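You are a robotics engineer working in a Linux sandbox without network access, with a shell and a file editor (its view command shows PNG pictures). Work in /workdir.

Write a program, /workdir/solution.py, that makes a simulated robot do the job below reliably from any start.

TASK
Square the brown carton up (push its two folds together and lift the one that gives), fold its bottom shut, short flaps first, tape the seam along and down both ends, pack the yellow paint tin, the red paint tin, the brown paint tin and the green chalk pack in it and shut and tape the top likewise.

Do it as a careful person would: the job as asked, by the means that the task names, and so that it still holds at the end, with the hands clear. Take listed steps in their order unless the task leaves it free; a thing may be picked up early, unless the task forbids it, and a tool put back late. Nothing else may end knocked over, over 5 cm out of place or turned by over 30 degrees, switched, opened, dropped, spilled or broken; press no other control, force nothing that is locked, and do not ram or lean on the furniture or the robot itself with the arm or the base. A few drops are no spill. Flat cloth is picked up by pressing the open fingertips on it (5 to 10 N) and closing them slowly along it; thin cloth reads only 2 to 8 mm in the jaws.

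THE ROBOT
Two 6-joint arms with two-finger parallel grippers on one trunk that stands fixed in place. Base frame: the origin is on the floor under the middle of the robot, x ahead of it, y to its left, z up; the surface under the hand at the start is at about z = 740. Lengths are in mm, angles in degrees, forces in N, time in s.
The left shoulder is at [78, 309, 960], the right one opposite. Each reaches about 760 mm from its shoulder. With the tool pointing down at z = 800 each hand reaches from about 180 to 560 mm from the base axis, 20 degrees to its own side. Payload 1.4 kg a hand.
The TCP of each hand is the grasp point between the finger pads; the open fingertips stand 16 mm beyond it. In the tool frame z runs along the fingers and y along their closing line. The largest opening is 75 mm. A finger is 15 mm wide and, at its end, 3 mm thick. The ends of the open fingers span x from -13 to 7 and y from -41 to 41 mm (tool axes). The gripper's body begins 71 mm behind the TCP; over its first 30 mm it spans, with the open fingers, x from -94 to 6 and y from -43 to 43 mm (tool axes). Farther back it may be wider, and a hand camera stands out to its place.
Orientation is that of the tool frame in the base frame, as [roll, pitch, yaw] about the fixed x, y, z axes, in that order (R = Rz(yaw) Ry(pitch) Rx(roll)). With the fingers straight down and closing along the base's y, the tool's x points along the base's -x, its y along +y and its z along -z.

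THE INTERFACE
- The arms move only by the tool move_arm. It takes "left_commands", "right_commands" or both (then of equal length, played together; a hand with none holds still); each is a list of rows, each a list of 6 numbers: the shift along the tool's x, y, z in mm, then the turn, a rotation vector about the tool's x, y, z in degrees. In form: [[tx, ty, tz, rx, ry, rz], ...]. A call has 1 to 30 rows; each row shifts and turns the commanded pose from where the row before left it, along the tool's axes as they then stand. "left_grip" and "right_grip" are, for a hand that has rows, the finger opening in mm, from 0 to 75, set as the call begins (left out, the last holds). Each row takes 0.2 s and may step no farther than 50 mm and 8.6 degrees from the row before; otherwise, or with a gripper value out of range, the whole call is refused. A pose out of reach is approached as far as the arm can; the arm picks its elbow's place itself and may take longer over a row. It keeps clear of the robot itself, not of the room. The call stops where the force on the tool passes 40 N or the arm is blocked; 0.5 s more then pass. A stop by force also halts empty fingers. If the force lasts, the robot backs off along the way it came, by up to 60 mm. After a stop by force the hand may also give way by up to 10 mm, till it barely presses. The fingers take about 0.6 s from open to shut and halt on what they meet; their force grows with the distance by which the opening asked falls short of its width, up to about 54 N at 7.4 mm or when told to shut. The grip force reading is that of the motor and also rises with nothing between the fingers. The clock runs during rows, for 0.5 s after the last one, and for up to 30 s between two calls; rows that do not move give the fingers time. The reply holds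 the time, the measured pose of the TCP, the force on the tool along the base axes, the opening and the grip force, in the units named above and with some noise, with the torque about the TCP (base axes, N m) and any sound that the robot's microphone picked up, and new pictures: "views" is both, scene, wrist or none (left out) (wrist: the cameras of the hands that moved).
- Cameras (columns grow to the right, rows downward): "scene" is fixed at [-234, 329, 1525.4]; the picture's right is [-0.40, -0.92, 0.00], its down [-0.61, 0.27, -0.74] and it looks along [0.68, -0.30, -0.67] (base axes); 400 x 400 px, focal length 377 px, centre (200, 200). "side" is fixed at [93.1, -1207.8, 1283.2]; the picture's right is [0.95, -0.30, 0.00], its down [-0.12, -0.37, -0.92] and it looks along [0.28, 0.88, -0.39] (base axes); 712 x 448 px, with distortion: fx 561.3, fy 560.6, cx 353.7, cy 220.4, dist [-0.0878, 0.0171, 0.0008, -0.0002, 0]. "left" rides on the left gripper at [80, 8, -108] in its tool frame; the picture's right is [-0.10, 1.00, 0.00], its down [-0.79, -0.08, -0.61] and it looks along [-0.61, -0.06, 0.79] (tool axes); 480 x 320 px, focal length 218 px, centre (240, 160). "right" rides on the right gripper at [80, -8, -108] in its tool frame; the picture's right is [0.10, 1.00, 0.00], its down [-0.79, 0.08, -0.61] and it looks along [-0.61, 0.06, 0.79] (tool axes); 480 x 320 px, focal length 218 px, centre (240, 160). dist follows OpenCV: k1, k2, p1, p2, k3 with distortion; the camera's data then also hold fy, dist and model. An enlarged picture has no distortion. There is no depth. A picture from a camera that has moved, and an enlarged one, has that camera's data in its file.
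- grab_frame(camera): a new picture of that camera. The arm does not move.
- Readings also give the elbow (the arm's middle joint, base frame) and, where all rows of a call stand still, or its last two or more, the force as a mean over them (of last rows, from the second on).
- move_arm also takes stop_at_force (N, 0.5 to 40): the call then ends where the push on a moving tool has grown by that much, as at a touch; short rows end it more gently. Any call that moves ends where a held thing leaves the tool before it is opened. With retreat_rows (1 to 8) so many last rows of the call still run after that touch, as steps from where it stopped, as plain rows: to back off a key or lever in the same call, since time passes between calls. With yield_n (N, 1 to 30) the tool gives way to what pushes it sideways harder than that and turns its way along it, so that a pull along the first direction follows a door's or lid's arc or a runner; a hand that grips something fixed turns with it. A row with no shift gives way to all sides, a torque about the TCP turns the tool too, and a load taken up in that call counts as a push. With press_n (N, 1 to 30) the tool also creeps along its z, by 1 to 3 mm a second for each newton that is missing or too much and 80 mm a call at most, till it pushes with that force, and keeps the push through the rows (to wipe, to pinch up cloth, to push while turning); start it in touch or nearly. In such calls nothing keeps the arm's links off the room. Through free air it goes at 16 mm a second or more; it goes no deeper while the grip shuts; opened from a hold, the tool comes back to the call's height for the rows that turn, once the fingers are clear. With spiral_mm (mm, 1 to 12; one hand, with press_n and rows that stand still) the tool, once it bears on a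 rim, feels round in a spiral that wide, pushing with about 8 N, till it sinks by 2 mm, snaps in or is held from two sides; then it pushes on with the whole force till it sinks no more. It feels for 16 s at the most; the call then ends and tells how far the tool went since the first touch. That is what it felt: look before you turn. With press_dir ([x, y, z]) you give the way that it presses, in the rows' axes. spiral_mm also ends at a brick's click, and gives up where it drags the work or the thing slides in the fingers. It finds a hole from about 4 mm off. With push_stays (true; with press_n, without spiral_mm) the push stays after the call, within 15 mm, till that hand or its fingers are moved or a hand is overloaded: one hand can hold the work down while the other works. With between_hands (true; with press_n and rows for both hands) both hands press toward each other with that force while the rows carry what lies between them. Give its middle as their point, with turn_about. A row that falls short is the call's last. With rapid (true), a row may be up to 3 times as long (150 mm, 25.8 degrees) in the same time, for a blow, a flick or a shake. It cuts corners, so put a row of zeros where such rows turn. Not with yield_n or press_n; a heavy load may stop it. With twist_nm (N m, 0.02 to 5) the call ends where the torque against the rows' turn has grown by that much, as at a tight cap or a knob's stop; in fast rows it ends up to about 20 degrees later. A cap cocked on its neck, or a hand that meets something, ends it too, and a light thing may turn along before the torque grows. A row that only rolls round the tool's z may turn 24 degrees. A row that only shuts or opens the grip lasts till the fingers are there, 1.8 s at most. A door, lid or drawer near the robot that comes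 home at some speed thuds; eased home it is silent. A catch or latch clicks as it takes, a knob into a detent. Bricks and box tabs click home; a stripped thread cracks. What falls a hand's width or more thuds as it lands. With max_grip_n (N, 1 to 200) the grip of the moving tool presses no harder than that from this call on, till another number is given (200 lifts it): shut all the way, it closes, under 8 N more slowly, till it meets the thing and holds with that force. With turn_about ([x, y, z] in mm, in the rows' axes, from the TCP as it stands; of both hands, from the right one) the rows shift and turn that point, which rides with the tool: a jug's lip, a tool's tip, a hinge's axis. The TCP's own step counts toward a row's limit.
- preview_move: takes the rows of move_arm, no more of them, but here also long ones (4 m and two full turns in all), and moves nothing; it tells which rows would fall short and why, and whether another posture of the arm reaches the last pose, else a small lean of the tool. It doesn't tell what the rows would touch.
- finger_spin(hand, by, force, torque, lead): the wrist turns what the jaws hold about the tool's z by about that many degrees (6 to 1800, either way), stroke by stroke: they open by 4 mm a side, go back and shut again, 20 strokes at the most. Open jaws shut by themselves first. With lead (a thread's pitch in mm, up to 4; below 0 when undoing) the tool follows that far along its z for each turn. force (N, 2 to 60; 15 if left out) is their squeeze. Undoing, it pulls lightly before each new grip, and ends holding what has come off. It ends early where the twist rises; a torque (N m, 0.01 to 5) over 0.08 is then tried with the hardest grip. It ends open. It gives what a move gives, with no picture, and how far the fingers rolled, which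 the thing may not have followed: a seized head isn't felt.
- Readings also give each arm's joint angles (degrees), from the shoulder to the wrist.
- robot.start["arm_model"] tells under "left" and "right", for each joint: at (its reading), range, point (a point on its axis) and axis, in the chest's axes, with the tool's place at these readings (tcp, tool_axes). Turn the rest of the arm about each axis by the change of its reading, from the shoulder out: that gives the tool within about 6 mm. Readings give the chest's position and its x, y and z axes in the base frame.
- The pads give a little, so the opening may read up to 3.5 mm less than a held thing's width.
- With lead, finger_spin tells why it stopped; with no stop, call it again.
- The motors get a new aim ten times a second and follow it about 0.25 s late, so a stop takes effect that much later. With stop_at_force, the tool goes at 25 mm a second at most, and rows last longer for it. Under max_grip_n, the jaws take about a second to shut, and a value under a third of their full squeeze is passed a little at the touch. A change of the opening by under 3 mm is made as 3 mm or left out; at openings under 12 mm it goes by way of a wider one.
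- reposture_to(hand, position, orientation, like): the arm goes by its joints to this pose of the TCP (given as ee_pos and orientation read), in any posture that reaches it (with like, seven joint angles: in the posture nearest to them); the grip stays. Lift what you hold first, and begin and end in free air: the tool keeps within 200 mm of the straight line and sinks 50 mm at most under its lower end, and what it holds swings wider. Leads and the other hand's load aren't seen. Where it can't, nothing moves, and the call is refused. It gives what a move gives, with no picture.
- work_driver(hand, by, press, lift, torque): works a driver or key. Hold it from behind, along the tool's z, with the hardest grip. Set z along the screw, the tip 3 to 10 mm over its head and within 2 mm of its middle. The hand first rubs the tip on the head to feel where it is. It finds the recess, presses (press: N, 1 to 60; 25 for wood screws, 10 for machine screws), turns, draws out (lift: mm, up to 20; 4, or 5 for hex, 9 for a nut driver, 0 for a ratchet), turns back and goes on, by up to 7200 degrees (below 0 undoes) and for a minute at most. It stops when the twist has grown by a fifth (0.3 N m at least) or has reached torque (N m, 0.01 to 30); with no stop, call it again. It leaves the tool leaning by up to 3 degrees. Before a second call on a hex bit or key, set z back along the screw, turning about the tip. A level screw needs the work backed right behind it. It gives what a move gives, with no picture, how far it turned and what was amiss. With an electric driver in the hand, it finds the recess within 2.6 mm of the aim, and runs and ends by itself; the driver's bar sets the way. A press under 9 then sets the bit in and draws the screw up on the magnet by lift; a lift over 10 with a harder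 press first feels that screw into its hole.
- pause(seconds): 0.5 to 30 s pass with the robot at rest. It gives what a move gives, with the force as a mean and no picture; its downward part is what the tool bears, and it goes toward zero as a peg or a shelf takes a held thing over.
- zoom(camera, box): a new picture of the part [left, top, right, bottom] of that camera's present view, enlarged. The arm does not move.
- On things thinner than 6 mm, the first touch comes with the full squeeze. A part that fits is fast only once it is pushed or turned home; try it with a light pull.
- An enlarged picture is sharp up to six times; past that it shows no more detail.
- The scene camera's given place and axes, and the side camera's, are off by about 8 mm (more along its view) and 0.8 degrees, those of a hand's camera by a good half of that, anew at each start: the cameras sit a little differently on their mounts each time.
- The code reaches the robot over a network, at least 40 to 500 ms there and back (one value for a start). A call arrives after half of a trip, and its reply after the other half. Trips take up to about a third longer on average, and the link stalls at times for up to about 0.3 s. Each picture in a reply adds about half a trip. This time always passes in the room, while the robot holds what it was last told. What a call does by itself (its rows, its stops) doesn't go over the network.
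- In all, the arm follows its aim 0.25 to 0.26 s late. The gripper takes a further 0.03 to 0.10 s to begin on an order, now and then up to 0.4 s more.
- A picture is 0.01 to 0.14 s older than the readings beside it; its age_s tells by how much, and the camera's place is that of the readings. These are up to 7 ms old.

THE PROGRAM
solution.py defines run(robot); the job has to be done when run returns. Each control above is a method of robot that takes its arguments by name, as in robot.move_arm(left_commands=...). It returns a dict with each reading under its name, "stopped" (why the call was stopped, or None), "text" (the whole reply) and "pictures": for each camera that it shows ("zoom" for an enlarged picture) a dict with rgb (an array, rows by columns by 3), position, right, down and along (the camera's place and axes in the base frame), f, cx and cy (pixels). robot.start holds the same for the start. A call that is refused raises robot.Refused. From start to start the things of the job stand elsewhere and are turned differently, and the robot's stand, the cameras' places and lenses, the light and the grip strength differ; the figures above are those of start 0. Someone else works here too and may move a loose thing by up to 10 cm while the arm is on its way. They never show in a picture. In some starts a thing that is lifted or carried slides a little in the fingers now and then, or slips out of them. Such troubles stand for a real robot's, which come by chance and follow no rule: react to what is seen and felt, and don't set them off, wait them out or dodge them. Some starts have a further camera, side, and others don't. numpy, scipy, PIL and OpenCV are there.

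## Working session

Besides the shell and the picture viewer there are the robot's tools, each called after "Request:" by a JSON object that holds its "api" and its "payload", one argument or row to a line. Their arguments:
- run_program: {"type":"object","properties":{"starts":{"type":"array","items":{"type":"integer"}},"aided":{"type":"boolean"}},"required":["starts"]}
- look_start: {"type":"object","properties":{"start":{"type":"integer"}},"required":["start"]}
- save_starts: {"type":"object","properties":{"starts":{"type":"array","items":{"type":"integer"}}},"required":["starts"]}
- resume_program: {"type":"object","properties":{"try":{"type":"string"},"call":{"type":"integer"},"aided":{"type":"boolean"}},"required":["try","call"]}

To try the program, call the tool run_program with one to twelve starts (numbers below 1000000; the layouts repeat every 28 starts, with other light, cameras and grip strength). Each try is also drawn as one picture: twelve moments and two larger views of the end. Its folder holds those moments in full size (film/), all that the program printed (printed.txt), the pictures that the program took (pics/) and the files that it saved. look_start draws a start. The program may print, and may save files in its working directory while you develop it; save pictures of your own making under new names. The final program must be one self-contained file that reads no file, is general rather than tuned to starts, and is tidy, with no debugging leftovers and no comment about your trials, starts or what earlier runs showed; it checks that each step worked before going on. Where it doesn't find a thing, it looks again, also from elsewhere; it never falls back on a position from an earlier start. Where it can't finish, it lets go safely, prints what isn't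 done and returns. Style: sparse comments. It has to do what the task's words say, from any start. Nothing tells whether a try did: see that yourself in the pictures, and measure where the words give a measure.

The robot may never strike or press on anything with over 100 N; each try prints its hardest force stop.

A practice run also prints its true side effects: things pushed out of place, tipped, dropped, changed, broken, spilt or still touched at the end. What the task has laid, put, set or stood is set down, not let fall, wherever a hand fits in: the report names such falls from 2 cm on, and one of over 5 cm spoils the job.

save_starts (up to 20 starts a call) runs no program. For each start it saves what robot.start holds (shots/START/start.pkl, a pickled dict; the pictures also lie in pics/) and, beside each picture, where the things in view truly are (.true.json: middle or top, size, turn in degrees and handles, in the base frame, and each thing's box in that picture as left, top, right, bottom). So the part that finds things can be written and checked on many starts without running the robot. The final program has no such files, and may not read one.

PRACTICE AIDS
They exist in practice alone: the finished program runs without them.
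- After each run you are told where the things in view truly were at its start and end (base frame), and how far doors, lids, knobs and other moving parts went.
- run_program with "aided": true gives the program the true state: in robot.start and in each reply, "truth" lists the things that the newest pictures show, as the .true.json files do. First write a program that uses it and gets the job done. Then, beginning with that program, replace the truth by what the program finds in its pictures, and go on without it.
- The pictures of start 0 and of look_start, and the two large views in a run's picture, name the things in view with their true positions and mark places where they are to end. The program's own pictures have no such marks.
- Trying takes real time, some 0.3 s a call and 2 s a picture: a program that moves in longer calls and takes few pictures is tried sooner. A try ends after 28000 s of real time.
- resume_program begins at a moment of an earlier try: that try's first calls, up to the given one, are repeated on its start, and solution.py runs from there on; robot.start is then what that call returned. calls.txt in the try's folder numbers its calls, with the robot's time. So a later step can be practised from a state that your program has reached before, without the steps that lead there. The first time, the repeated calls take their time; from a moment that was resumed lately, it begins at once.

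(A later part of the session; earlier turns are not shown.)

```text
truly, at the end (base frame, mm): brown carton middle [510.0, 13.0, 792.0], turned -27.0 degrees; yellow paint tin middle [496.0, -106.0, 766.0], turned 164.0 degrees; brown carton inside top [478.0, -51.0, 748.0], turned -27.0 degrees; red paint tin middle [466.0, 3.0, 766.0], turned 126.0 degrees; brown paint tin middle [532.0, -34.0, 766.0], turned 87.0 degrees; green chalk pack middle [432.0, -63.0, 760.0], turned -118.0 degrees; brown carton back wall middle [451.0, -118.0, 792.0], turned to 92.8 degrees (shut 90.0, open 0.0); brown carton back top flap middle [467.0, -86.0, 843.0], turned to 90.0 degrees (shut 90.0, open 0.0); brown carton left top flap middle [422.0, -21.0, 839.0], turned to 90.0 degrees (shut 90.0, open 0.0); brown carton right top flap middle [539.0, -84.0, 839.0], turned to 90.0 degrees (shut 90.0, open 0.0)
truly, parts that move: brown carton left bottom flap turns from 90 (shut) to 0 (open) degrees: 0 at the start, 0 to 151.7 on the way, 89.7 at the end; brown carton front bottom flap turns from 90 (shut) to 0 (open) degrees: 0 at the start, -1.9 to 90.3 on the way, 90 at the end; brown carton back bottom flap turns from 90 (shut) to 0 (open) degrees: 0 at the start, -16.6 to 90.3 on the way, 90 at the end; brown carton right bottom flap turns from 90 (shut) to 0 (open) degrees: -0 at the start, -0 to 130.4 on the way, 89.7 at the end; brown carton left wall turns from 90 (shut) to 0 (open) degrees: 2 at the start, 2 to 135 on the way, 87.2 at the end; brown carton back wall turns from 90 (shut) to 0 (open) degrees: 178 at the start, 45 to 178 on the way, 92.8 at the end; brown carton right wall turns from 90 (shut) to 0 (open) degrees: 2 at the start, 2 to 135 on the way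, 87.2 at the end; brown carton left top flap turns from 90 (shut) to 0 (open) degrees: 0 at the start, 0 to 137.8 on the way, 90 at the end
done 1134

start 76: the program ran to its end; ended at 2359 s after 1086 calls; force stops 0; side effects: none; picture: runs/120_start76/film.png
truly, at the start (base frame, mm): brown carton middle [429.0, -110.0, 742.0], turned 10.0 degrees; yellow paint tin middle [593.0, 124.0, 759.0], turned -49.0 degrees; brown carton inside top [436.0, -154.0, 813.0], turned 10.0 degrees; red paint tin middle [365.0, 180.0, 759.0], turned -156.0 degrees; brown paint tin middle [584.0, 248.0, 759.0], turned -100.0 degrees; green chalk pack middle [308.0, 79.0, 753.0], turned -107.0 degrees; brown carton left wall middle [399.0, -115.0, 748.0], turned to 2.0 degrees (shut 90.0, open 0.0); brown carton left bottom flap middle [413.0, -196.0, 748.0], turned to 0.0 degrees (shut 90.0, open 0.0); brown carton left top flap middle [386.0, -34.0, 748.0], turned to 0.0 degrees (shut 90.0, open 0.0); brown carton front top flap middle [415.0, -25.0, 742.0], turned to 0.0 degrees (shut 90.0, open 0.0); brown carton front bottom flap middle [443.0, -195.0, 742.0], turned to 0.0 degrees (shut 90.0, open 0.0); brown carton back top flap middle [553.0, -2.0, 751.0], turned to 0.0 degrees (shut 90.0, open 0.0); brown carton back wall middle [567.0, -87.0, 751.0], turned to 178.0 degrees (shut 90.0, open 0.0); brown carton right top flap middle [583.0, 0.0, 744.0], turned to -0.0 degrees (shut 90.0, open 0.0); brown carton back bottom flap middle [581.0, -172.0, 751.0], turned to 0.0 degrees (shut 90.0, open 0.0)
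truly, at the end (base frame, mm): brown carton middle [515.0, 28.0, 792.0], turned -33.0 degrees; yellow paint tin middle [490.0, -88.0, 766.0], turned 91.0 degrees; brown carton inside top [477.0, -33.0, 748.0], turned -33.0 degrees; red paint tin middle [469.0, 18.0, 766.0], turned 91.0 degrees; brown paint tin middle [536.0, -22.0, 766.0], turned 113.0 degrees; green chalk pack middle [431.0, -40.0, 760.0], turned -124.0 degrees; red tape gun middle [437.0, -537.0, 769.0], turned 20.0 degrees; brown carton back wall middle [443.0, -96.0, 792.0], turned to 92.8 degrees (shut 90.0, open 0.0); brown carton back top flap middle [462.0, -66.0, 843.0], turned to 90.1 degrees (shut 90.0, open 0.0)
truly, parts that move: brown carton left wall turns from 90 (shut) to 0 (open) degrees: 2 at the start, 2 to 135 on the way, 87.2 at the end; brown carton left bottom flap turns from 90 (shut) to 0 (open) degrees: 0 at the start, 0 to 150.7 on the way, 89.7 at the end; brown carton left top flap turns from 90 (shut) to 0 (open) degrees: 0 at the start, 0 to 137.8 on the way, 90 at the end; brown carton front top flap turns from 90 (shut) to 0 (open) degrees: 0 at the start, -0.2 to 90.4 on the way, 90.3 at the end; brown carton front bottom flap turns from 90 (shut) to 0 (open) degrees: 0 at the start, -1.6 to 90.3 on the way, 90 at the end; brown carton back top flap turns from 90 (shut) to 0 (open) degrees: 0 at the start, -1 to 90.3 on the way, 90.1 at the end; brown carton back wall turns from 90 (shut) to 0 (open) degrees: 178 at the start, 45 to 178 on the way, 92.8 at the end; brown carton right top flap turns from 90 (shut) to 0 (open) degrees: -0 at the start, -0 to 137.8 on the way, 90 at the end
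done 1086

start 77: the program ran to its end; ended at 2537 s after 1192 calls; force stops 0; side effects: none; picture: runs/120_start77/film.png
truly, at the start (base frame, mm): brown carton middle [471.0, -133.0, 742.0], turned -54.0 degrees; yellow paint tin middle [691.0, 28.0, 759.0], turned 111.0 degrees; brown carton inside top [435.0, -159.0, 813.0], turned -54.0 degrees; red paint tin middle [446.0, 88.0, 759.0], turned -7.0 degrees; brown paint tin middle [544.0, 158.0, 759.0], turned 18.0 degrees; green chalk pack middle [543.0, 246.0, 753.0], turned -28.0 degrees; brown carton left bottom flap middle [386.0, -157.0, 748.0], turned to 0.0 degrees (shut 90.0, open 0.0); brown carton front bottom flap middle [401.0, -184.0, 742.0], turned to 0.0 degrees (shut 90.0, open 0.0); brown carton left wall middle [453.0, -108.0, 748.0], turned to 2.0 degrees (shut 90.0, open 0.0); brown carton left top flap middle [520.0, -60.0, 748.0], turned to 0.0 degrees (shut 90.0, open 0.0); brown carton front top flap middle [540.0, -82.0, 742.0], turned to 0.0 degrees (shut 90.0, open 0.0); brown carton back bottom flap middle [483.0, -297.0, 751.0], turned to 0.0 degrees (shut 90.0, open 0.0); brown carton back wall middle [553.0, -246.0, 751.0], turned to 178.0 degrees (shut 90.0, open 0.0); brown carton right bottom flap middle [504.0, -319.0, 744.0], turned to -0.0 degrees (shut 90.0, open 0.0)
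truly, at the end (base frame, mm): brown carton middle [527.0, 31.0, 792.0], turned -33.0 degrees; yellow paint tin middle [501.0, -83.0, 766.0], turned -93.0 degrees; brown carton inside top [488.0, -29.0, 748.0], turned -33.0 degrees; red paint tin middle [481.0, 25.0, 766.0], turned -88.0 degrees; brown paint tin middle [545.0, -15.0, 766.0], turned -67.0 degrees; green chalk pack middle [442.0, -35.0, 760.0], turned 57.0 degrees; red tape gun middle [584.0, -447.0, 769.0], turned 5.0 degrees; brown carton back wall middle [455.0, -93.0, 792.0], turned to 92.8 degrees (shut 90.0, open 0.0); brown carton back top flap middle [474.0, -63.0, 843.0], turned to 90.0 degrees (shut 90.0, open 0.0)
truly, parts that move: brown carton left bottom flap turns from 90 (shut) to 0 (open) degrees: 0 at the start, 0 to 135.1 on the way, 89.7 at the end; brown carton front bottom flap turns from 90 (shut) to 0 (open) degrees: 0 at the start, -1.5 to 90.3 on the way, 90 at the end; brown carton left wall turns from 90 (shut) to 0 (open) degrees: 2 at the start, 2 to 135 on the way, 87.2 at the end; brown carton left top flap turns from 90 (shut) to 0 (open) degrees: 0 at the start, 0 to 137.8 on the way, 90 at the end; brown carton front top flap turns from 90 (shut) to 0 (open) degrees: 0 at the start, -0.2 to 90.3 on the way, 90.3 at the end; brown carton back bottom flap turns from 90 (shut) to 0 (open) degrees: 0 at the start, -18.7 to 90.3 on the way, 90 at the end; brown carton back wall turns from 90 (shut) to 0 (open) degrees: 178 at the start, 45 to 178 on the way, 92.8 at the end; brown carton right bottom flap turns from 90 (shut) to 0 (open) degrees: -0 at the start, -0 to 132.4 on the way, 89.7 at the end
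done 1192

start 78: the program ran to its end; ended at 1992 s after 1089 calls; force stops 0; side effects: none; picture: runs/120_start78/film.png
truly, at the start (base frame, mm): brown carton middle [431.0, -86.0, 742.0], turned -89.0 degrees; yellow paint tin middle [446.0, 144.0, 759.0], turned 32.0 degrees; brown carton inside top [387.0, -87.0, 813.0], turned -89.0 degrees; red paint tin middle [575.0, 233.0, 759.0], turned -71.0 degrees; brown paint tin middle [301.0, 122.0, 759.0], turned 94.0 degrees; green chalk pack middle [640.0, 99.0, 753.0], turned -87.0 degrees; brown carton front bottom flap middle [345.0, -88.0, 742.0], turned to 0.0 degrees (shut 90.0, open 0.0); brown carton left bottom flap middle [348.0, -58.0, 748.0], turned to 0.0 degrees (shut 90.0, open 0.0); brown carton back bottom flap middle [348.0, -228.0, 751.0], turned to 0.0 degrees (shut 90.0, open 0.0); brown carton left wall middle [431.0, -56.0, 748.0], turned to 2.0 degrees (shut 90.0, open 0.0); brown carton right bottom flap middle [352.0, -258.0, 744.0], turned to -0.0 degrees (shut 90.0, open 0.0); brown carton back wall middle [434.0, -226.0, 751.0], turned to 178.0 degrees (shut 90.0, open 0.0); brown carton right wall middle [435.0, -256.0, 744.0], turned to 2.0 degrees (shut 90.0, open 0.0); brown carton left top flap middle [513.0, -55.0, 748.0], turned to 0.0 degrees (shut 90.0, open 0.0); brown carton front top flap middle [518.0, -85.0, 742.0], turned to 0.0 degrees (shut 90.0, open 0.0); brown carton back top flap middle [520.0, -224.0, 751.0], turned to 0.0 degrees (shut 90.0, open 0.0)
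truly, at the end (base frame, mm): brown carton middle [530.0, 32.0, 792.0], turned -32.0 degrees; yellow paint tin middle [504.0, -85.0, 766.0], turned 114.0 degrees; brown carton inside top [492.0, -29.0, 748.0], turned -32.0 degrees; red paint tin middle [481.0, 22.0, 766.0], turned -150.0 degrees; brown paint tin middle [549.0, -17.0, 766.0], turned 43.0 degrees; green chalk pack middle [446.0, -38.0, 760.0], turned 57.0 degrees; red tape gun middle [439.0, -502.0, 769.0], turned -10.0 degrees; brown carton back wall middle [459.0, -93.0, 792.0], turned to 92.8 degrees (shut 90.0, open 0.0); brown carton back top flap middle [478.0, -63.0, 843.0], turned to 90.2 degrees (shut 90.0, open 0.0)
truly, parts that move: brown carton front bottom flap turns from 90 (shut) to 0 (open) degrees: 0 at the start, -2.3 to 90.4 on the way, 90 at the end; brown carton left bottom flap turns from 90 (shut) to 0 (open) degrees: 0 at the start, 0 to 138 on the way, 89.7 at the end; brown carton back bottom flap turns from 90 (shut) to 0 (open) degrees: 0 at the start, -20.3 to 90.3 on the way, 90 at the end; brown carton left wall turns from 90 (shut) to 0 (open) degrees: 2 at the start, 2 to 135 on the way, 87.2 at the end; brown carton right bottom flap turns from 90 (shut) to 0 (open) degrees: -0 at the start, -0 to 135.6 on the way, 89.7 at the end; brown carton back wall turns from 90 (shut) to 0 (open) degrees: 178 at the start, 45 to 178 on the way, 92.8 at the end; brown carton right wall turns from 90 (shut) to 0 (open) degrees: 2 at the start, 2 to 135 on the way, 87.2 at the end; brown carton left top flap turns from 90 (shut) to 0 (open) degrees: 0 at the start, 0 to 137.8 on the way, 89.9 at the end
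done 1089

start 79: the program ran to its end; ended at 2228 s after 1125 calls; force stops 0; side effects: none; picture: runs/120_start79/film.png
truly, at the start (base frame, mm): yellow paint tin middle [502.0, 21.0, 759.0], turned -177.0 degrees; brown carton inside top [425.0, -201.0, 813.0], turned -38.0 degrees; red paint tin middle [367.0, 17.0, 759.0], turned 145.0 degrees; brown paint tin middle [456.0, 95.0, 759.0], turned -21.0 degrees; green chalk pack middle [573.0, 146.0, 753.0], turned -127.0 degrees; brown carton left bottom flap middle [378.0, -213.0, 748.0], turned to 0.0 degrees (shut 90.0, open 0.0); brown carton front bottom flap middle [400.0, -234.0, 742.0], turned to 0.0 degrees (shut 90.0, open 0.0); brown carton left wall middle [429.0, -148.0, 748.0], turned to 2.0 degrees (shut 90.0, open 0.0); brown carton back bottom flap middle [511.0, -320.0, 751.0], turned to 0.0 degrees (shut 90.0, open 0.0); brown carton left top flap middle [479.0, -82.0, 748.0], turned to 0.0 degrees (shut 90.0, open 0.0); brown carton front top flap middle [505.0, -98.0, 742.0], turned to 0.0 degrees (shut 90.0, open 0.0); brown carton back wall middle [563.0, -252.0, 751.0], turned to 178.0 degrees (shut 90.0, open 0.0); brown carton right bottom flap middle [537.0, -335.0, 744.0], turned to -0.0 degrees (shut 90.0, open 0.0); brown carton back top flap middle [616.0, -183.0, 751.0], turned to 0.0 degrees (shut 90.0, open 0.0); red tape gun middle [539.0, -463.0, 769.0], turned -10.0 degrees
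truly, at the end (base frame, mm): brown carton middle [520.0, 26.0, 792.0], turned -34.0 degrees; yellow paint tin middle [494.0, -90.0, 766.0], turned -60.0 degrees; brown carton inside top [479.0, -33.0, 748.0], turned -34.0 degrees; red paint tin middle [472.0, 16.0, 766.0], turned 64.0 degrees; brown paint tin middle [535.0, -25.0, 766.0], turned -147.0 degrees; green chalk pack middle [434.0, -41.0, 760.0], turned -124.0 degrees; red tape gun middle [539.0, -464.0, 769.0], turned -10.0 degrees; brown carton back wall middle [444.0, -96.0, 792.0], turned to 92.8 degrees (shut 90.0, open 0.0); brown carton back top flap middle [464.0, -66.0, 843.0], turned to 90.1 degrees (shut 90.0, open 0.0); brown carton right top flap middle [535.0, -73.0, 839.0], turned to 90.0 degrees (shut 90.0, open 0.0)
truly, parts that move: brown carton left bottom flap turns from 90 (shut) to 0 (open) degrees: 0 at the start, 0 to 136.9 on the way, 89.7 at the end; brown carton front bottom flap turns from 90 (shut) to 0 (open) degrees: 0 at the start, -1.6 to 90.4 on the way, 90 at the end; brown carton left wall turns from 90 (shut) to 0 (open) degrees: 2 at the start, 2 to 135 on the way, 87.2 at the end; brown carton back bottom flap turns from 90 (shut) to 0 (open) degrees: 0 at the start, -18.7 to 90.3 on the way, 90 at the end; brown carton left top flap turns from 90 (shut) to 0 (open) degrees: 0 at the start, 0 to 137.8 on the way, 90 at the end; brown carton front top flap turns from 90 (shut) to 0 (open) degrees: 0 at the start, -0.6 to 90.3 on the way, 90.3 at the end; brown carton back wall turns from 90 (shut) to 0 (open) degrees: 178 at the start, 45 to 178 on the way, 92.8 at the end; brown carton right bottom flap turns from 90 (shut) to 0 (open) degrees: -0 at the start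, -0 to 132.4 on the way, 89.7 at the end
done 1125

start 80: the program ran to its end; ended at 2128 s after 1154 calls; force stops 0; side effects: none; picture: runs/120_start80/film.png
truly, at the start (base frame, mm): yellow paint tin middle [373.0, 165.0, 759.0], turned 62.0 degrees; brown carton inside top [371.0, -192.0, 813.0], turned -63.0 degrees; red paint tin middle [485.0, 96.0, 759.0], turned -162.0 degrees; brown paint tin middle [391.0, 65.0, 759.0], turned 37.0 degrees; green chalk pack middle [667.0, 80.0, 753.0], turned 6.0 degrees; brown carton left bottom flap middle [323.0, -182.0, 748.0], turned to 0.0 degrees (shut 90.0, open 0.0); brown carton front bottom flap middle [334.0, -211.0, 742.0], turned to 0.0 degrees (shut 90.0, open 0.0); brown carton left wall middle [397.0, -145.0, 748.0], turned to 2.0 degrees (shut 90.0, open 0.0); brown carton back bottom flap middle [397.0, -335.0, 751.0], turned to 0.0 degrees (shut 90.0, open 0.0); brown carton left top flap middle [470.0, -107.0, 748.0], turned to 0.0 degrees (shut 90.0, open 0.0); brown carton front top flap middle [487.0, -132.0, 742.0], turned to 0.0 degrees (shut 90.0, open 0.0); brown carton back wall middle [474.0, -296.0, 751.0], turned to 178.0 degrees (shut 90.0, open 0.0); brown carton right bottom flap middle [414.0, -361.0, 744.0], turned to -0.0 degrees (shut 90.0, open 0.0); brown carton right wall middle [488.0, -323.0, 744.0], turned to 2.0 degrees (shut 90.0, open 0.0); brown carton back top flap middle [551.0, -257.0, 751.0], turned to 0.0 degrees (shut 90.0, open 0.0); brown carton right top flap middle [561.0, -286.0, 744.0], turned to -0.0 degrees (shut 90.0, open 0.0)
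truly, at the end (base frame, mm): brown carton middle [525.0, 3.0, 792.0], turned -27.0 degrees; yellow paint tin middle [511.0, -117.0, 766.0], turned 108.0 degrees; brown carton inside top [492.0, -61.0, 748.0], turned -27.0 degrees; red paint tin middle [479.0, -11.0, 766.0], turned 138.0 degrees; brown paint tin middle [544.0, -47.0, 766.0], turned -23.0 degrees; green chalk pack middle [450.0, -73.0, 760.0], turned 62.0 degrees; brown carton back wall middle [464.0, -128.0, 792.0], turned to 92.8 degrees (shut 90.0, open 0.0); brown carton back top flap middle [481.0, -96.0, 843.0], turned to 90.1 degrees (shut 90.0, open 0.0); red tape gun middle [507.0, -596.0, 769.0], turned -15.0 degrees; brown carton left top flap middle [436.0, -30.0, 839.0], turned to 90.0 degrees (shut 90.0, open 0.0); brown carton right top flap middle [553.0, -94.0, 839.0], turned to 90.0 degrees (shut 90.0, open 0.0)
truly, parts that move: brown carton left bottom flap turns from 90 (shut) to 0 (open) degrees: 0 at the start, 0 to 137.6 on the way, 89.7 at the end; brown carton front bottom flap turns from 90 (shut) to 0 (open) degrees: 0 at the start, -1.5 to 90.3 on the way, 90 at the end; brown carton left wall turns from 90 (shut) to 0 (open) degrees: 2 at the start, 2 to 135 on the way, 87.2 at the end; brown carton back bottom flap turns from 90 (shut) to 0 (open) degrees: 0 at the start, -18.9 to 90.3 on the way, 90 at the end; brown carton left top flap turns from 90 (shut) to 0 (open) degrees: 0 at the start, 0 to 137.7 on the way, 90 at the end; brown carton front top flap turns from 90 (shut) to 0 (open) degrees: 0 at the start, -0.3 to 90.3 on the way, 90.3 at the end; brown carton back wall turns from 90 (shut) to 0 (open) degrees: 178 at the start, 45 to 178 on the way, 92.8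 at the end; brown carton right bottom flap turns from 90 (shut) to 0 (open) degrees: -0 at the start, -0 to 132.3 on the way, 89.7 at the end
done 1154
```

```bash
cd /workdir; for d in runs/120_start*; do echo "-- $d"; grep -E "TROUBLE|STOP|FAILED|missed|AGAIN|NEAR|SHORT|fallen" $d/log.txt | cut -c1-175; done; for d in runs/120_start*; do echo $d $(grep -E "roll.*(snap)" $d/log.txt | sed -E 's/roll \[([^]]*)\].*\] /\1 /' | tr -s ' ' | tr '\n' ';') $(grep -E " tape \(" $d/log.txt | cut -d' ' -f3-5); done
```

```text
-- runs/120_start56
226 SHORT 226 (left hand out of reach, approached as far as the arm can) (row 11 (row 11: the arm would meet the other arm; short by 5.0 mm and 1.0 degrees))
226 STOP None
1131   NEAR 7
1132   NEAR 6
1133   NEAR 6
1134   NEAR 6
1135   NEAR 7
1136   NEAR 6
1137   NEAR 6
1138   NEAR -2
1139   NEAR -2
1140   NEAR -2
1141   NEAR -3
1142   NEAR -4
1143   NEAR -5
1144   NEAR -4
1145   NEAR -3
1146   NEAR -2
1147   NEAR -2
1148   NEAR -5
1149   NEAR -8
1149 TROUBLE Trouble('the roller has left the carton') tape run_tape round_edge roll
1150   NEAR -9
1151   NEAR -9
1152   NEAR -7
1153   NEAR -4
1154   NEAR 1
1155   NEAR -4
1156   NEAR 6
1157 SHORT 1157 (right hand out of reach, approached as far as the arm can) (row 4 (row 4: the arm would meet the robot's body; short by 10.0 mm and 0.0 degrees))
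1245   NEAR 2
1246   NEAR 3
1247   NEAR 1
1248   NEAR 0
1249   NEAR -1
1250   NEAR -3
1251   NEAR -1
1252   NEAR 0
1253   NEAR 0
1254   NEAR 0
1255   NEAR -3
1255 TROUBLE Trouble('the roller has left the carton') tape run_tape round_edge roll
1256   NEAR -5
1257   NEAR -5
1258   NEAR -3
1259   NEAR 1
1260   NEAR 6
1261   NEAR 0
1263 SHORT 1263 (right hand out of reach, approached as far as the arm can) (row 5 (row 5: the arm would meet the robot's body; short by 5.0 mm and 0.0 degrees))
1354   NEAR 5
1355   NEAR 6
1356   NEAR 4
1357   NEAR 4
1358   NEAR 3
1359   NEAR 2
1360   NEAR 5
1361   NEAR 8
1364   NEAR 6
1365   NEAR 4
1365 TROUBLE Trouble('the roller does not get round the edge') tape run_tape round_edge
1366   NEAR 2
1367   NEAR 2
1368   NEAR 4
1369   NEAR 8
1371   NEAR 4
1461 SHORT 1461 (left hand out of reach, approached as far as the arm can) (row 10 (row 10: the arm would meet the robot's body; short by 8.0 mm and 0.0 degrees))
1482   NEAR 6
-- runs/120_start62
228 TROUBLE Trouble('the flap does not stay folded') fold_short_flaps fold
-- runs/120_start70
77 fallen red [397.6 159.    0.  739.2] 1.00 [391.4 160.   -4.1 740.3] 0.60 true [397.4 158.6 759. ] -157.00 0
660 fallen yellow [364.9 301.5   0.  738.3] 0.73 [362.6 301.8   0.4 737.1] 0.56 true [365.2 302.  759. ] -35.00 0
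-- runs/120_start71
1021 TRAVEL AGAIN right False [ 0.4 -1.3 -0.  -4.6 -0.2 -0.1]
1023 TROUBLE Trouble("something is in the arm's way") tape run_tape travel
-- runs/120_start72
694 fallen red [501.3 241.2  -0.  738.1] 1.00 [499.6 237.4  59.2 737.3] 0.61 true [501.5 241.5 759. ] -53.00 0
-- runs/120_start74
140 fallen red [565.1 125.8  -0.  736.7] 0.90 [560.3 131.9 314.5 740.3] 0.56 true [565.9 126.8 759. ] 119.00 0
671 STOP stopped in row 5 (left hand): the held thing left the tool; the commanded pose is now the measured one
671 missed yellow 0.00
681 fallen yellow [305.9 377.7   0.  738.7] 0.82 [297.4 376.1   9.5 741. ] 0.52 true [304.1 376.6 759. ] 112.00 0
-- runs/120_start75
-- runs/120_start76
100 fallen red [443.7 203.8  -0.  737.3] 0.94 [441.1 203.1 196.8 741.5] 0.66 true [444.6 204.9 759. ] -160.00 0
193 SHORT 193 (right hand out of reach, approached as far as the arm can) (row 1 (row 1: the arm would meet the robot's body; short by 3.0 mm and 0.0 degrees))
-- runs/120_start77
73 fallen red [403.  174.9  -0.  736.5] 0.90 [400.5 174.3 183.2 740.8] 0.66 true [402.1 172.6 759. ] -5.00 0
111 STOP stopped in row 5 (left hand): the held thing left the tool; the commanded pose is now the measured one
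111 missed green 0.00
150 STOP stopped in row 5 (left hand): the held thing left the tool; the commanded pose is now the measured one
150 missed brown 0.00
160 fallen brown [524.2 165.    0.  735.6] 0.86 [516.6 168.  339.7 739.7] 0.61 true [523.2 163.1 759. ] 19.00 0
-- runs/120_start78
144 missed green 0.00
1085 SHORT 1085 (right hand out of reach, approached as far as the arm can) (row 1 (row 1: the arm can't take that pose from this posture; short by 0.0 mm and 4.0 degrees))
-- runs/120_start79
131 fallen yellow [318.4 277.8  -0.  737.2] 0.73 [320.4 274.8 116.8 737. ] 0.55 true [316.3 274.8 759. ] -115.00 0
705 fallen red [448.5 283.9   0.  736.9] 0.92 [446.  283.1 200.  741.4] 0.62 true [446.9 283.9 759. ] -172.00 0
-- runs/120_start80
1123 STOP stopped in row 5 (right hand): the held thing left the tool; the commanded pose is now the measured one
1123 missed gun 0.00
runs/120_start56 540 166.8 40. 5. snap;1216 -159.8 0. 7. snap, rip;1492 166.8 52. 5. snap, rip;1493 166.8 46. 5. snap, rip;1494 166.8 40. 5. snap; (1.00 1.00 1.00) (1.00 1.00 1.00)
runs/120_start62 498 166.8 40. 5. snap;1012 166.8 40. 5. snap; (1.00 1.00 1.00) (1.00 1.00 1.00)
runs/120_start70 517 166.8 40. 5. snap;1041 166.8 52. 5. snap, rip, snap, rip;1043 166.8 40. 5. snap; (1.00 1.00 1.00) (1.00 1.00 1.00)
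runs/120_start71 527 166.8 40. 5. snap;1155 166.8 40. 5. snap; (1.00 1.00 1.00) (1.00 1.00 1.00)
runs/120_start72 513 166.8 40. 5. snap;1091 166.8 40. 5. snap; (1.00 1.00 1.00) (1.00 1.00 1.00)
runs/120_start74 528 166.8 40. 5. snap;1099 166.8 40. 5. snap; (1.00 1.00 1.00) (1.00 1.00 1.00)
runs/120_start75 533 166.8 40. 5. snap;1084 166.8 40. 5. snap; (1.00 1.00 1.00) (1.00 1.00 1.00)
runs/120_start76 554 166.8 40. 5. snap;1038 166.8 40. 5. snap; (1.00 1.00 1.00) (1.00 1.00 1.00)
runs/120_start77 597 166.8 40. 5. snap;1140 166.8 40. 5. snap; (1.00 1.00 1.00) (1.00 1.00 1.00)
runs/120_start78 527 166.8 40. 5. snap;1036 166.8 40. 5. snap; (1.00 1.00 1.00) (1.00 1.00 1.00)
runs/120_start79 525 166.8 40. 5. snap;1073 166.8 40. 5. snap; (1.00 1.00 1.00) (1.00 1.00 1.00)
runs/120_start80 546 166.8 40. 5. snap;1086 166.8 40. 5. snap; (1.00 1.00 1.00) (1.00 1.00 1.00)
```

```bash
cd /workdir; ls; wc -l src/*.py; cat tools/final.sh; cat tools/b.sh
```

```text
__pycache__
dev
pics
runs
scratch
shots
solution.py
src
start0
tools
    5 src/00_head.py
  468 src/10_base.py
  385 src/20_sight.py
  160 src/30_poses.py
  558 src/40_job.py
  415 src/50_steps.py
   17 src/60_run.py
 2008 total
#!/bin/bash
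cd /workdir; cat src/00_head.py src/10_base.py src/20_sight.py src/30_poses.py src/40_job.py src/50_steps.py src/60_run.py | grep -v '#DEV' > solution.py; python3 -m py_compile solution.py; wc solution.py
#!/bin/bash
# b.sh LAST [run stage] [extra.py] : development build
cd /workdir; R=None; [ -n "$2" ] && R="('$2',$3)"
{ cat src/10_base.py src/20_sight.py src/30_poses.py src/40_job.py src/50_steps.py; echo; echo "LAST=${1:-99}; RESUME=$R; PROBE=${PROBE:-0}"; cat dev/harness.py $4; } > solution.py; python3 -m py_compile solution.py
[ -n "$2" ] && grep "== $3 " runs/$2/log.txt; true
```

```bash
cd /workdir; cat src/00_head.py src/10_base.py
```

```text
"""Squares a flat carton up, shuts and tapes its bottom, packs it, and shuts and tapes its top.

All is found in the pictures of the two hand cameras, after the arms have been calibrated on the flat carton.
Lengths are in mm, angles in degrees, forces in N.
"""
from contextlib import suppress
from dataclasses import dataclass, replace
from functools import lru_cache, partial
from itertools import product

import cv2
import numpy as np
from scipy.spatial.transform import Rotation

TABLE = 740.0
SIDE = {'left': 1, 'right': -1}
OTHER = {'left': 'right', 'right': 'left'}
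LIMITS = np.array([[-148, 173], [-88, 118], [37, 175], [-88, 88], [2, 178], [-118, 118]], float)
STIFFNESS = np.array([80, 80, 80, 10.5, 10.5, 10])
DOWN = np.diag([-1.0, 1.0, -1.0])
TIP = np.array([0.0, 0.0, 16.0])
PAD = np.array([-3.0, 0.0, 16.0])
EDGE = np.array([0.0, 3.0, 16.0])
UP = np.array([0.0, 0.0, 1.0])
STEP_PRICE = 0.6
MOST_GIVE = 128  # a hand that stays much farther behind its command counts as blocked


class Trouble(Exception):
    pass


def V(*a):
    return np.array(a, float)


def unit(v):
    return v / np.linalg.norm(v, axis=-1, keepdims=True)


def sin(a):
    return np.sin(np.radians(a))


def cos(a):
    return np.cos(np.radians(a))


def atan(y, x):
    return np.degrees(np.arctan2(y, x))


def wrap(a, period=360):
    return (a + period / 2) % period - period / 2


def Rx(a):
    return np.array([[1, 0, 0], [0, cos(a), -sin(a)], [0, sin(a), cos(a)]])


def Ry(a):
    return np.array([[cos(a), 0, sin(a)], [0, 1, 0], [-sin(a), 0, cos(a)]])


def Rz(a):
    return np.array([[cos(a), -sin(a), 0], [sin(a), cos(a), 0], [0, 0, 1]])


def turn(vector):
    return cv2.Rodrigues(np.radians(np.array(vector, float)))[0]


def rotvec(R):
    return Rotation.from_matrix(R).as_rotvec(degrees=True)


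class Pose:
    """A frame, with the force (N) and moment (N m) that a hand is to exert there."""

    def __init__(self, p, R=np.eye(3), wrench=np.zeros(6)):
        self.p, self.R, self.wrench = np.array(p, float), R, wrench

    def __matmul__(self, other):
        return Pose(self.p + self.R @ other.p, self.R @ other.R)

    def __call__(self, *point):
        return np.asarray(point[0] if len(point) == 1 else point, float) @ self.R.T + self.p

    def inverse(self):
        return Pose(-self.R.T @ self.p, self.R.T)

    def moved(self, *by):
        return Pose(self.p + (by[0] if len(by) == 1 else V(*by)), self.R, self.wrench)

    def pushing(self, force, at=TIP):
        force = np.asarray(force, float)
        return Pose(self.p, self.R, self.wrench + np.r_[force, np.cross(self.R @ at / 1000, force)])

    def twisting(self, moment):
        return Pose(self.p, self.R, self.wrench + np.r_[0, 0, 0, moment])

    def toward(self, other, t):
        return Pose(self.p + t * (other.p - self.p), turn(t * rotvec(other.R @ self.R.T)) @ self.R,
                    self.wrench + t * (other.wrench - self.wrench))


def rows_between(a, b, step, swing):
    """A change of force counts as a way too, since the soft arm covers it as long as it touches nothing."""
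    force = np.linalg.norm((b.wrench - a.wrench)[:3])
    way, angle = np.linalg.norm(b.p - a.p) + 3 * force, np.linalg.norm(rotvec(b.R @ a.R.T))
    return int(np.ceil(max(way / step, angle / swing, force / 3, 1)))


def place(point, R, at=TIP):
    return Pose(point - R @ np.asarray(at, float), R)


def level(x, y, yaw=0, z=TABLE):
    return Pose((x, y, z), Rz(yaw))


def hand(heading, tilt):
    """Fingers down, then swung forward by tilt toward the heading."""
    return Rz(heading) @ Ry(-tilt) @ DOWN


def best_of(options, margins):
    """The option whose smallest margin is the greatest, and that margin."""
    best, most = None, -np.inf
    for option in options:
        low = np.inf
        for margin in margins(option):
            low = min(low, margin)
            if low <= most:
                break
        else:
            best, most = option, low
    return best, most


def nearest(margins, centre, steps, counts, enough=10):
    """Like best_of, on a grid round the centre, where each step from it has its price."""
    def priced(k):
        price = STEP_PRICE * np.linalg.norm(k)
        yield enough - price
        yield from (margin - price for margin in margins(np.add(centre, np.multiply(k, steps))))

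    k, margin = best_of(sorted(product(*(range(-n, n + 1) for n in counts)), key=np.linalg.norm), priced)
    return np.add(centre, np.multiply(k, steps)), margin + STEP_PRICE * np.linalg.norm(k)


# ---------------------------------------------------------------- arms

def chain(side, q):
    s = SIDE[side]
    base = V(60, 300 * s, 960)
    R = Rz(-s * q[0])
    points, axes = [base, base + 20 * R[:, 0]], [-s * UP] + [R[:, 1]] * 3
    for angle, link in zip(q[1:4], ((0, 0, 264), (-60, 0, 245), (0, 0, 74))):
        R = R @ Ry(angle)
        points.append(points[-1] + R @ link)
    axes.append(-s * R[:, 0])
    R = R @ Rx(-s * (q[4] - 90)) @ Rz(-s * q[5])
    points.append(points[-1])
    axes.append(-s * R[:, 2])
    return Pose(points[-1] + R @ (44, 0, 166.3), R), np.array(points), np.array(axes)


def fk(side, q):
    return chain(side, q)[0]


def ik(side, pose):
    s = SIDE[side]
    wrist = pose(-44, 0, -166.3) - V(60, 300 * s, 960)
    bearing = atan(wrist[1], wrist[0])
    M = Rz(-bearing) @ pose.R
    yaw = -np.degrees(np.arcsin(np.clip(M[1, 2], -1, 1)))
    pitch = wrap(atan(M[0, 2], M[2, 2]) - 120) + 120
    N = Rx(-yaw) @ Ry(-pitch) @ M
    x, y = np.hypot(*wrist[:2]) - 20 - 74 * sin(pitch), wrist[2] - 74 * cos(pitch)
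    upper, fore = 264, np.hypot(60, 245)
    c = (x * x + y * y - upper ** 2 - fore ** 2) / (2 * upper * fore)
    bend = np.degrees(np.arccos(np.clip(c, -1, 1)))
    shoulder = atan(x, y) - atan(fore * sin(bend), upper + fore * cos(bend))
    elbow = bend + 13.76 - 200 * max(0, c - 1)
    return V(-s * bearing, shoulder, elbow, pitch - shoulder - elbow, 90 - s * yaw, -s * atan(N[1, 0], N[0, 0]))


def torques(side, q, wrench):
    tool, points, axes = chain(side, q)
    return (axes * (np.cross((tool.p - points) / 1000, wrench[:3]) + wrench[3:])).sum(1)


def sag(q):
    """How far the links give under the arm's own weight."""
    upper, fore, hand = sin(np.cumsum(q[1:4]) - (0, 14, 0)) * (8.0, 4.6, 1.45)
    return V(0, 0.05 * (upper + fore + hand), 0.05 * (fore + hand), 0.13 * hand, 0, 0)


def slack(q):
    return float(np.minimum(q - LIMITS[:, 0], LIMITS[:, 1] - q).min())


FINGER = np.array([[0, 2, 11, 6], [-2, 3, -2, 8], [-7, 5, -18, 12], [-10, 8, -36, 16], [-45, 4, -46, 14],
                   [-72, 4, -54, 12], [-90, 4, -58, 8], [-4, 17, -57, 12]], float)
PALM = np.array([[x, y, -76, 20] for x in (-14, -44, -74) for y in (-23, 23)] +
                [[-44, 0, z, 32] for z in (-110, -140, -170)] +
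                [[x, 0, -120, 8] for x in (0, 20, 40, 60)] + [[87, y, -114, 20] for y in (-9, 9)], float)


def hand_balls(width):
    finger = FINGER + (0, width / 2, 0, 0)
    return np.vstack([finger, finger * (1, -1, 1, 1), PALM])


ARM_RADII = (32, 32, 25, 42, 45, 50, 55, 60, 48, 46, 46)
SHUT, OPEN, NOTHING = hand_balls(0), hand_balls(75), np.zeros((0, 4))
LATTICE = V(*product(np.linspace(-1, 1, 7), np.linspace(-1, 1, 7), (-1, 0, 1)))


class Block:
    def __init__(self, pose, *half):
        self.pose, self.half = pose, V(*half)

    def gap(self, balls):
        d = np.abs((balls[:, :3] - self.pose.p) @ self.pose.R) - self.half
        return (np.linalg.norm(np.maximum(d, 0), axis=1) + np.minimum(d.max(1), 0) - balls[:, 3]).min()

    @property
    def balls(self):
        return np.c_[self.pose(LATTICE * self.half), np.zeros(len(LATTICE))]


def height(balls):
    return (balls[:, 2] - balls[:, 3]).min() - TABLE


def gap_between(a, b):
    return (np.linalg.norm(a[:, None, :3] - b[None, :, :3], axis=2) - a[:, None, 3] - b[None, :, 3]).min()


def find_way(start, goal, gap, room=25):
    """Joint postures from start to goal that keep clear, by two random trees grown toward each other."""
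    ends = [(q, min(gap(q) - 3, room)) for q in (start, goal)]

    def free(a, b):
        n = int(np.abs(b - a).max() / 2.5) + 1
        for k in np.random.default_rng(n).permutation(n):
            q = a + (b - a) * (k + 1) / n
            if gap(q) < min([room] + [g + max(0, np.abs(q - e).max() - 8) for e, g in ends]):
                return False
        return True

    if free(start, goal):
        return [goal]
    rng = np.random.default_rng(0)
    trees = [[[start]], [[goal]]]
    for i in range(1500):
        own, other = trees[i % 2], trees[1 - i % 2]
        aim = np.clip(start + (goal - start) * rng.random() + rng.normal(0, 15 + i / 20, 6), *(LIMITS + (4, -4)).T)
        near = min(own, key=lambda way: np.linalg.norm(way[-1] - aim))
        q = near[-1] + (aim - near[-1]) * min(1, 35 / np.linalg.norm(aim - near[-1]))
        if not free(near[-1], q):
            continue
        own.append(near + [q])
        link = min(other, key=lambda way: np.linalg.norm(way[-1] - q))
        if free(q, link[-1]):
            rest = (own[-1] + link[::-1])[::1 - 2 * (i % 2)]
            way = [start]
            while len(rest) > 1:
                rest = rest[next(k for k in range(len(rest) - 1, 0, -1) if k == 1 or free(rest[0], rest[k])):]
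                way.append(rest[0])
            return way[1:]
    raise Trouble('no clear way for the arm')


class Arm:
    def __init__(self, side, reply):
        self.side = side
        self.offset, self.base = np.zeros(6), np.zeros(3)
        self.friction = V(0.5, 0.55, 0.5, 0.3, 0.3, 0.3)
        self.load, self.held, self.adrift = None, NOTHING, False
        self.read(reply)
        self.reset()
        picture = reply['pictures'][side]
        axes = Rotation.from_matrix(np.c_[picture['right'], picture['down'], picture['along']]).as_matrix()
        self.mount = self.told = self.reading.inverse() @ Pose(picture['position'], axes)

    def read(self, reply):
        h = self.side
        R = Rotation.from_euler('xyz', reply[h + '_orientation'], degrees=True).as_matrix()
        self.reading = Pose(reply[h + '_ee_pos'], R)
        self.q = ik(h, self.reading)
        self.force = np.array(reply.get(h + '_mean force', reply[h + '_contact_force']), float)
        self.width = reply[h + '_gripper_width']

    def reset(self):
        self.q_aim, self.heading, self.bias = self.q, np.zeros(6), np.zeros(6)
        self.aim, self.command = self.pose, self.steer(self.pose) if self.load else self.reading

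    def true(self, q):
        return fk(self.side, q + self.offset + sag(q)).moved(self.base)

    @property
    def pose(self):
        return self.true(self.q)

    def joints(self, pose):
        q = ik(self.side, pose.moved(-self.base)) - self.offset
        return q - sag(q)

    def balls(self, q, shape=None):
        """The hand and the arm as rows of centre and radius."""
        shape = np.vstack([hand_balls(self.width), self.held]) if shape is None else shape
        tool, p, axes = chain(self.side, q + self.offset)
        out = SIDE[self.side] * axes[4]
        arm = [p[4] + 40 * out, p[4] + 68 * out, (p[3] + p[4]) / 2 + 55 * out]
        arm += [*np.linspace(p[3], p[2], 5), *np.linspace(p[2], p[1], 6)[1:4]]
        return np.c_[np.vstack([tool(shape[:, :3]), arm]) + self.base, np.r_[shape[:, 3], ARM_RADII]]

    def steer(self, pose):
        """The command that makes the soft joints rest at this pose under its wrench, their load and friction."""
        if self.load:
            pose = pose.pushing(self.load[0] * UP, self.load[1])
        q = self.joints(pose)
        self.worst = min(getattr(self, 'worst', (99,)), (slack(q), *q.round()))  #DEV
        if slack(q) < -15:
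            raise Trouble('out of reach')
        q = np.clip(q, *LIMITS.T)
        self.heading = np.clip(self.heading + (q - self.q_aim) / 0.3, -1, 1)
        self.bias = self.bias * np.exp(-np.abs(q - self.q_aim).max() / 30)
        self.q_aim = q
        give = np.degrees(torques(self.side, q, pose.wrench) / STIFFNESS)
        give *= MOST_GIVE / max(MOST_GIVE, np.linalg.norm(fk(self.side, q + give).p - fk(self.side, q).p))
        return fk(self.side, np.clip(q + self.bias + self.heading * self.friction + give, *LIMITS.T))

    def trim(self):
        error = self.q_aim - self.q
        wrong = np.abs(error) > 0.06
        self.heading = np.where(wrong & (self.heading * np.sign(error) < 0.6), 0.6 * np.sign(error), self.heading)
        self.bias = np.clip(self.bias + wrong * error, -2.5, 2.5)

    def row(self, command):
        step = self.command.inverse() @ command
        self.command = command
        return np.r_[step.p, rotvec(step.R)]


class Body:
    def __init__(self, robot):
        self.robot, self.reply = robot, robot.start
        self.arms = {h: Arm(h, robot.start) for h in SIDE}
        self.left, self.right = self.arms['left'], self.arms['right']
        self.blocks = {}

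    def take(self, reply):
        self.reply = reply
        for arm in self.arms.values():
            arm.read(reply)
        return reply

    def move(self, left=None, right=None, step=30.0, swing=6.0, rest=0, **options):
        """Leads the hands through their poses in step."""
        ways = {h: list(w) if isinstance(w, (list, tuple)) else [w]
                for h, w in (('left', left), ('right', right)) if w is not None}
        for h in SIDE:
            if h + '_grip' in options:
                ways.setdefault(h, [self.arms[h].aim])
        commands = {h: [] for h in ways}
        for i in range(max(map(len, ways.values()))):
            legs = {h: (self.arms[h].aim, w[min(i, len(w) - 1)]) for h, w in ways.items()}
            n = max(rows_between(a, b, step, swing) for a, b in legs.values())
            for h, (a, b) in legs.items():
                commands[h] += [self.arms[h].steer(a.toward(b, k / n)) for k in range(1, n + 1)]
                self.arms[h].aim = b
        self.send(commands, rest, **options)

    def gap(self, side, width=0, ignore=()):
        """How far a posture keeps from the table, the things and the robot itself."""
        arm, other = self.arms[side], self.arms[OTHER[side]]
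        shape, others = np.vstack([hand_balls(max(arm.width, width)), arm.held]), other.balls(other.q)
        blocks = [block for name, block in self.blocks.items() if name not in ignore]

        def gap(q):
            own = arm.balls(q, shape)
            upper_arm = np.linspace((60, 300 * SIDE[side], 930, 42), (*own[-4, :3], 42), 7)
            return min([height(own), gap_between(own, others) - 22, gap_between(own[:len(shape)], upper_arm)] +
                       [block.gap(own) for block in blocks])
        return gap

    def room(self, *ignore, **hands):
        """The least of the joints' slack (degrees) and half the gaps (mm) that these poses and hand shapes leave."""
        found, shapes = [], []
        for side, (pose, shape) in hands.items():
            q = self.arms[side].joints(pose)
            if slack(q) < -6:
                return slack(q)
            shapes.append(self.arms[side].balls(q, shape))
            found += [slack(q)] + [block.gap(shapes[-1]) / 2 for name, block in self.blocks.items()
                                   if name != 'carton' and name not in ignore]
        return min(found + [(gap_between(*shapes) - 5) / 1.5] if len(shapes) == 2 else found)

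    def travel(self, side, pose, grip=None, ignore=(), **options):
        arm = self.arms[side]
        if slack(arm.joints(pose)) < -10:
            raise Trouble('out of reach')
        goal = np.clip(arm.joints(pose), *LIMITS.T)
        if grip is not None:
            options[side + '_grip'] = grip
        for _ in range(2):
            way = [arm.q_aim] + find_way(arm.q_aim, goal, self.gap(side, grip or 0, ignore))
            poses = [arm.aim]
            for a, b in zip(way, way[1:]):
                n = int(max(np.abs(b - a).max() / 7, np.linalg.norm(arm.true(b).p - arm.true(a).p) / 40)) + 1
                poses += [arm.true(a + (b - a) * k / n) for k in range(1, n + 1)]
            self.move(**{side: poses[1:]}, step=48, swing=8.3, **options)
            off = arm.true(goal).inverse() @ arm.pose
            if max(np.linalg.norm(off.p) / 5, np.linalg.norm(rotvec(off.R))) < (8 if arm.adrift else 5):
                return
            print('TRAVEL AGAIN', side, arm.adrift, arm.q - goal)  #DEV
            if not arm.adrift:
                min(self.blocks.values(), key=lambda block: block.gap(arm.balls(arm.q))).half += 10
                self.move(**{side: poses[::-1]}, step=48, swing=8.3)
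                raise Trouble("something is in the arm's way")
            arm.reset()
        raise Trouble('the arm does not get where it is sent')

    def anchor(self, side):
        """Sets the commanded pose anew, as a stop or a row that falls short shifts it by an unknown amount."""
        arm = self.arms[side]
        angles = Rotation.from_matrix(arm.command.R).as_euler('xyz', degrees=True)
        with suppress(self.robot.Refused):
            self.take(self.robot.reposture_to(hand=side, position=arm.command.p.tolist(), orientation=angles.tolist(),
                                              like=self.reply[side + '_joint angles']))
            arm.adrift = False
        print('ANCHOR', side, arm.adrift, arm.reading.p - arm.command.p, rotvec(arm.reading.R @ arm.command.R.T))  #DEV

    def settle(self, *hands, within=0.7):
        """Takes out what the joints fall short of their aim in free air."""
        for _ in range(5):
            arms = [a for a in map(self.arms.get, hands) if np.linalg.norm(a.pose.p - a.aim.p) > within]
            if not arms:
                break
            for arm in arms:
                arm.trim()
            self.move(**{arm.side: arm.aim for arm in arms})

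    def grip(self, side, width):
        self.move(**{side: [self.arms[side].aim] * 4, side + '_grip': width})
        return self.arms[side].width

    def send(self, commands, rest=0, **options):
        rows = {h: [] for h in commands}
        for poses in zip(*commands.values()):
            starts = [self.arms[h].command for h in commands]
            n = max(rows_between(a, b, 49, 8.4) for a, b in zip(starts, poses))
            for h, a, b in zip(commands, starts, poses):
                rows[h] += [self.arms[h].row(a.toward(b, k / n)).tolist() for k in range(1, n + 1)]
        for h in rows:
            rows[h] += [[0.0] * 6] * rest
        count = len(next(iter(rows.values())))
        for i in range(0, count, 30):
            reply = self.take(self.robot.move_arm(**{h + '_commands': r[i:i + 30] for h, r in rows.items()}, **options))
            short = [text for key, text in reply.items() if 'out of reach' in key]
            if short: print('SHORT', self.robot.n, [key for key in reply if 'out of reach' in key], short)  #DEV
            for h in rows:
                self.arms[h].adrift |= bool(short or reply['stopped'])
            if reply['stopped'] or any('other arm' in text for text in short):
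                print('STOP', reply['stopped'])  #DEV
                for h in rows:
                    self.arms[h].reset()
                raise Trouble(f'the arm was stopped ({reply["stopped"] or "by the other arm"})')
```

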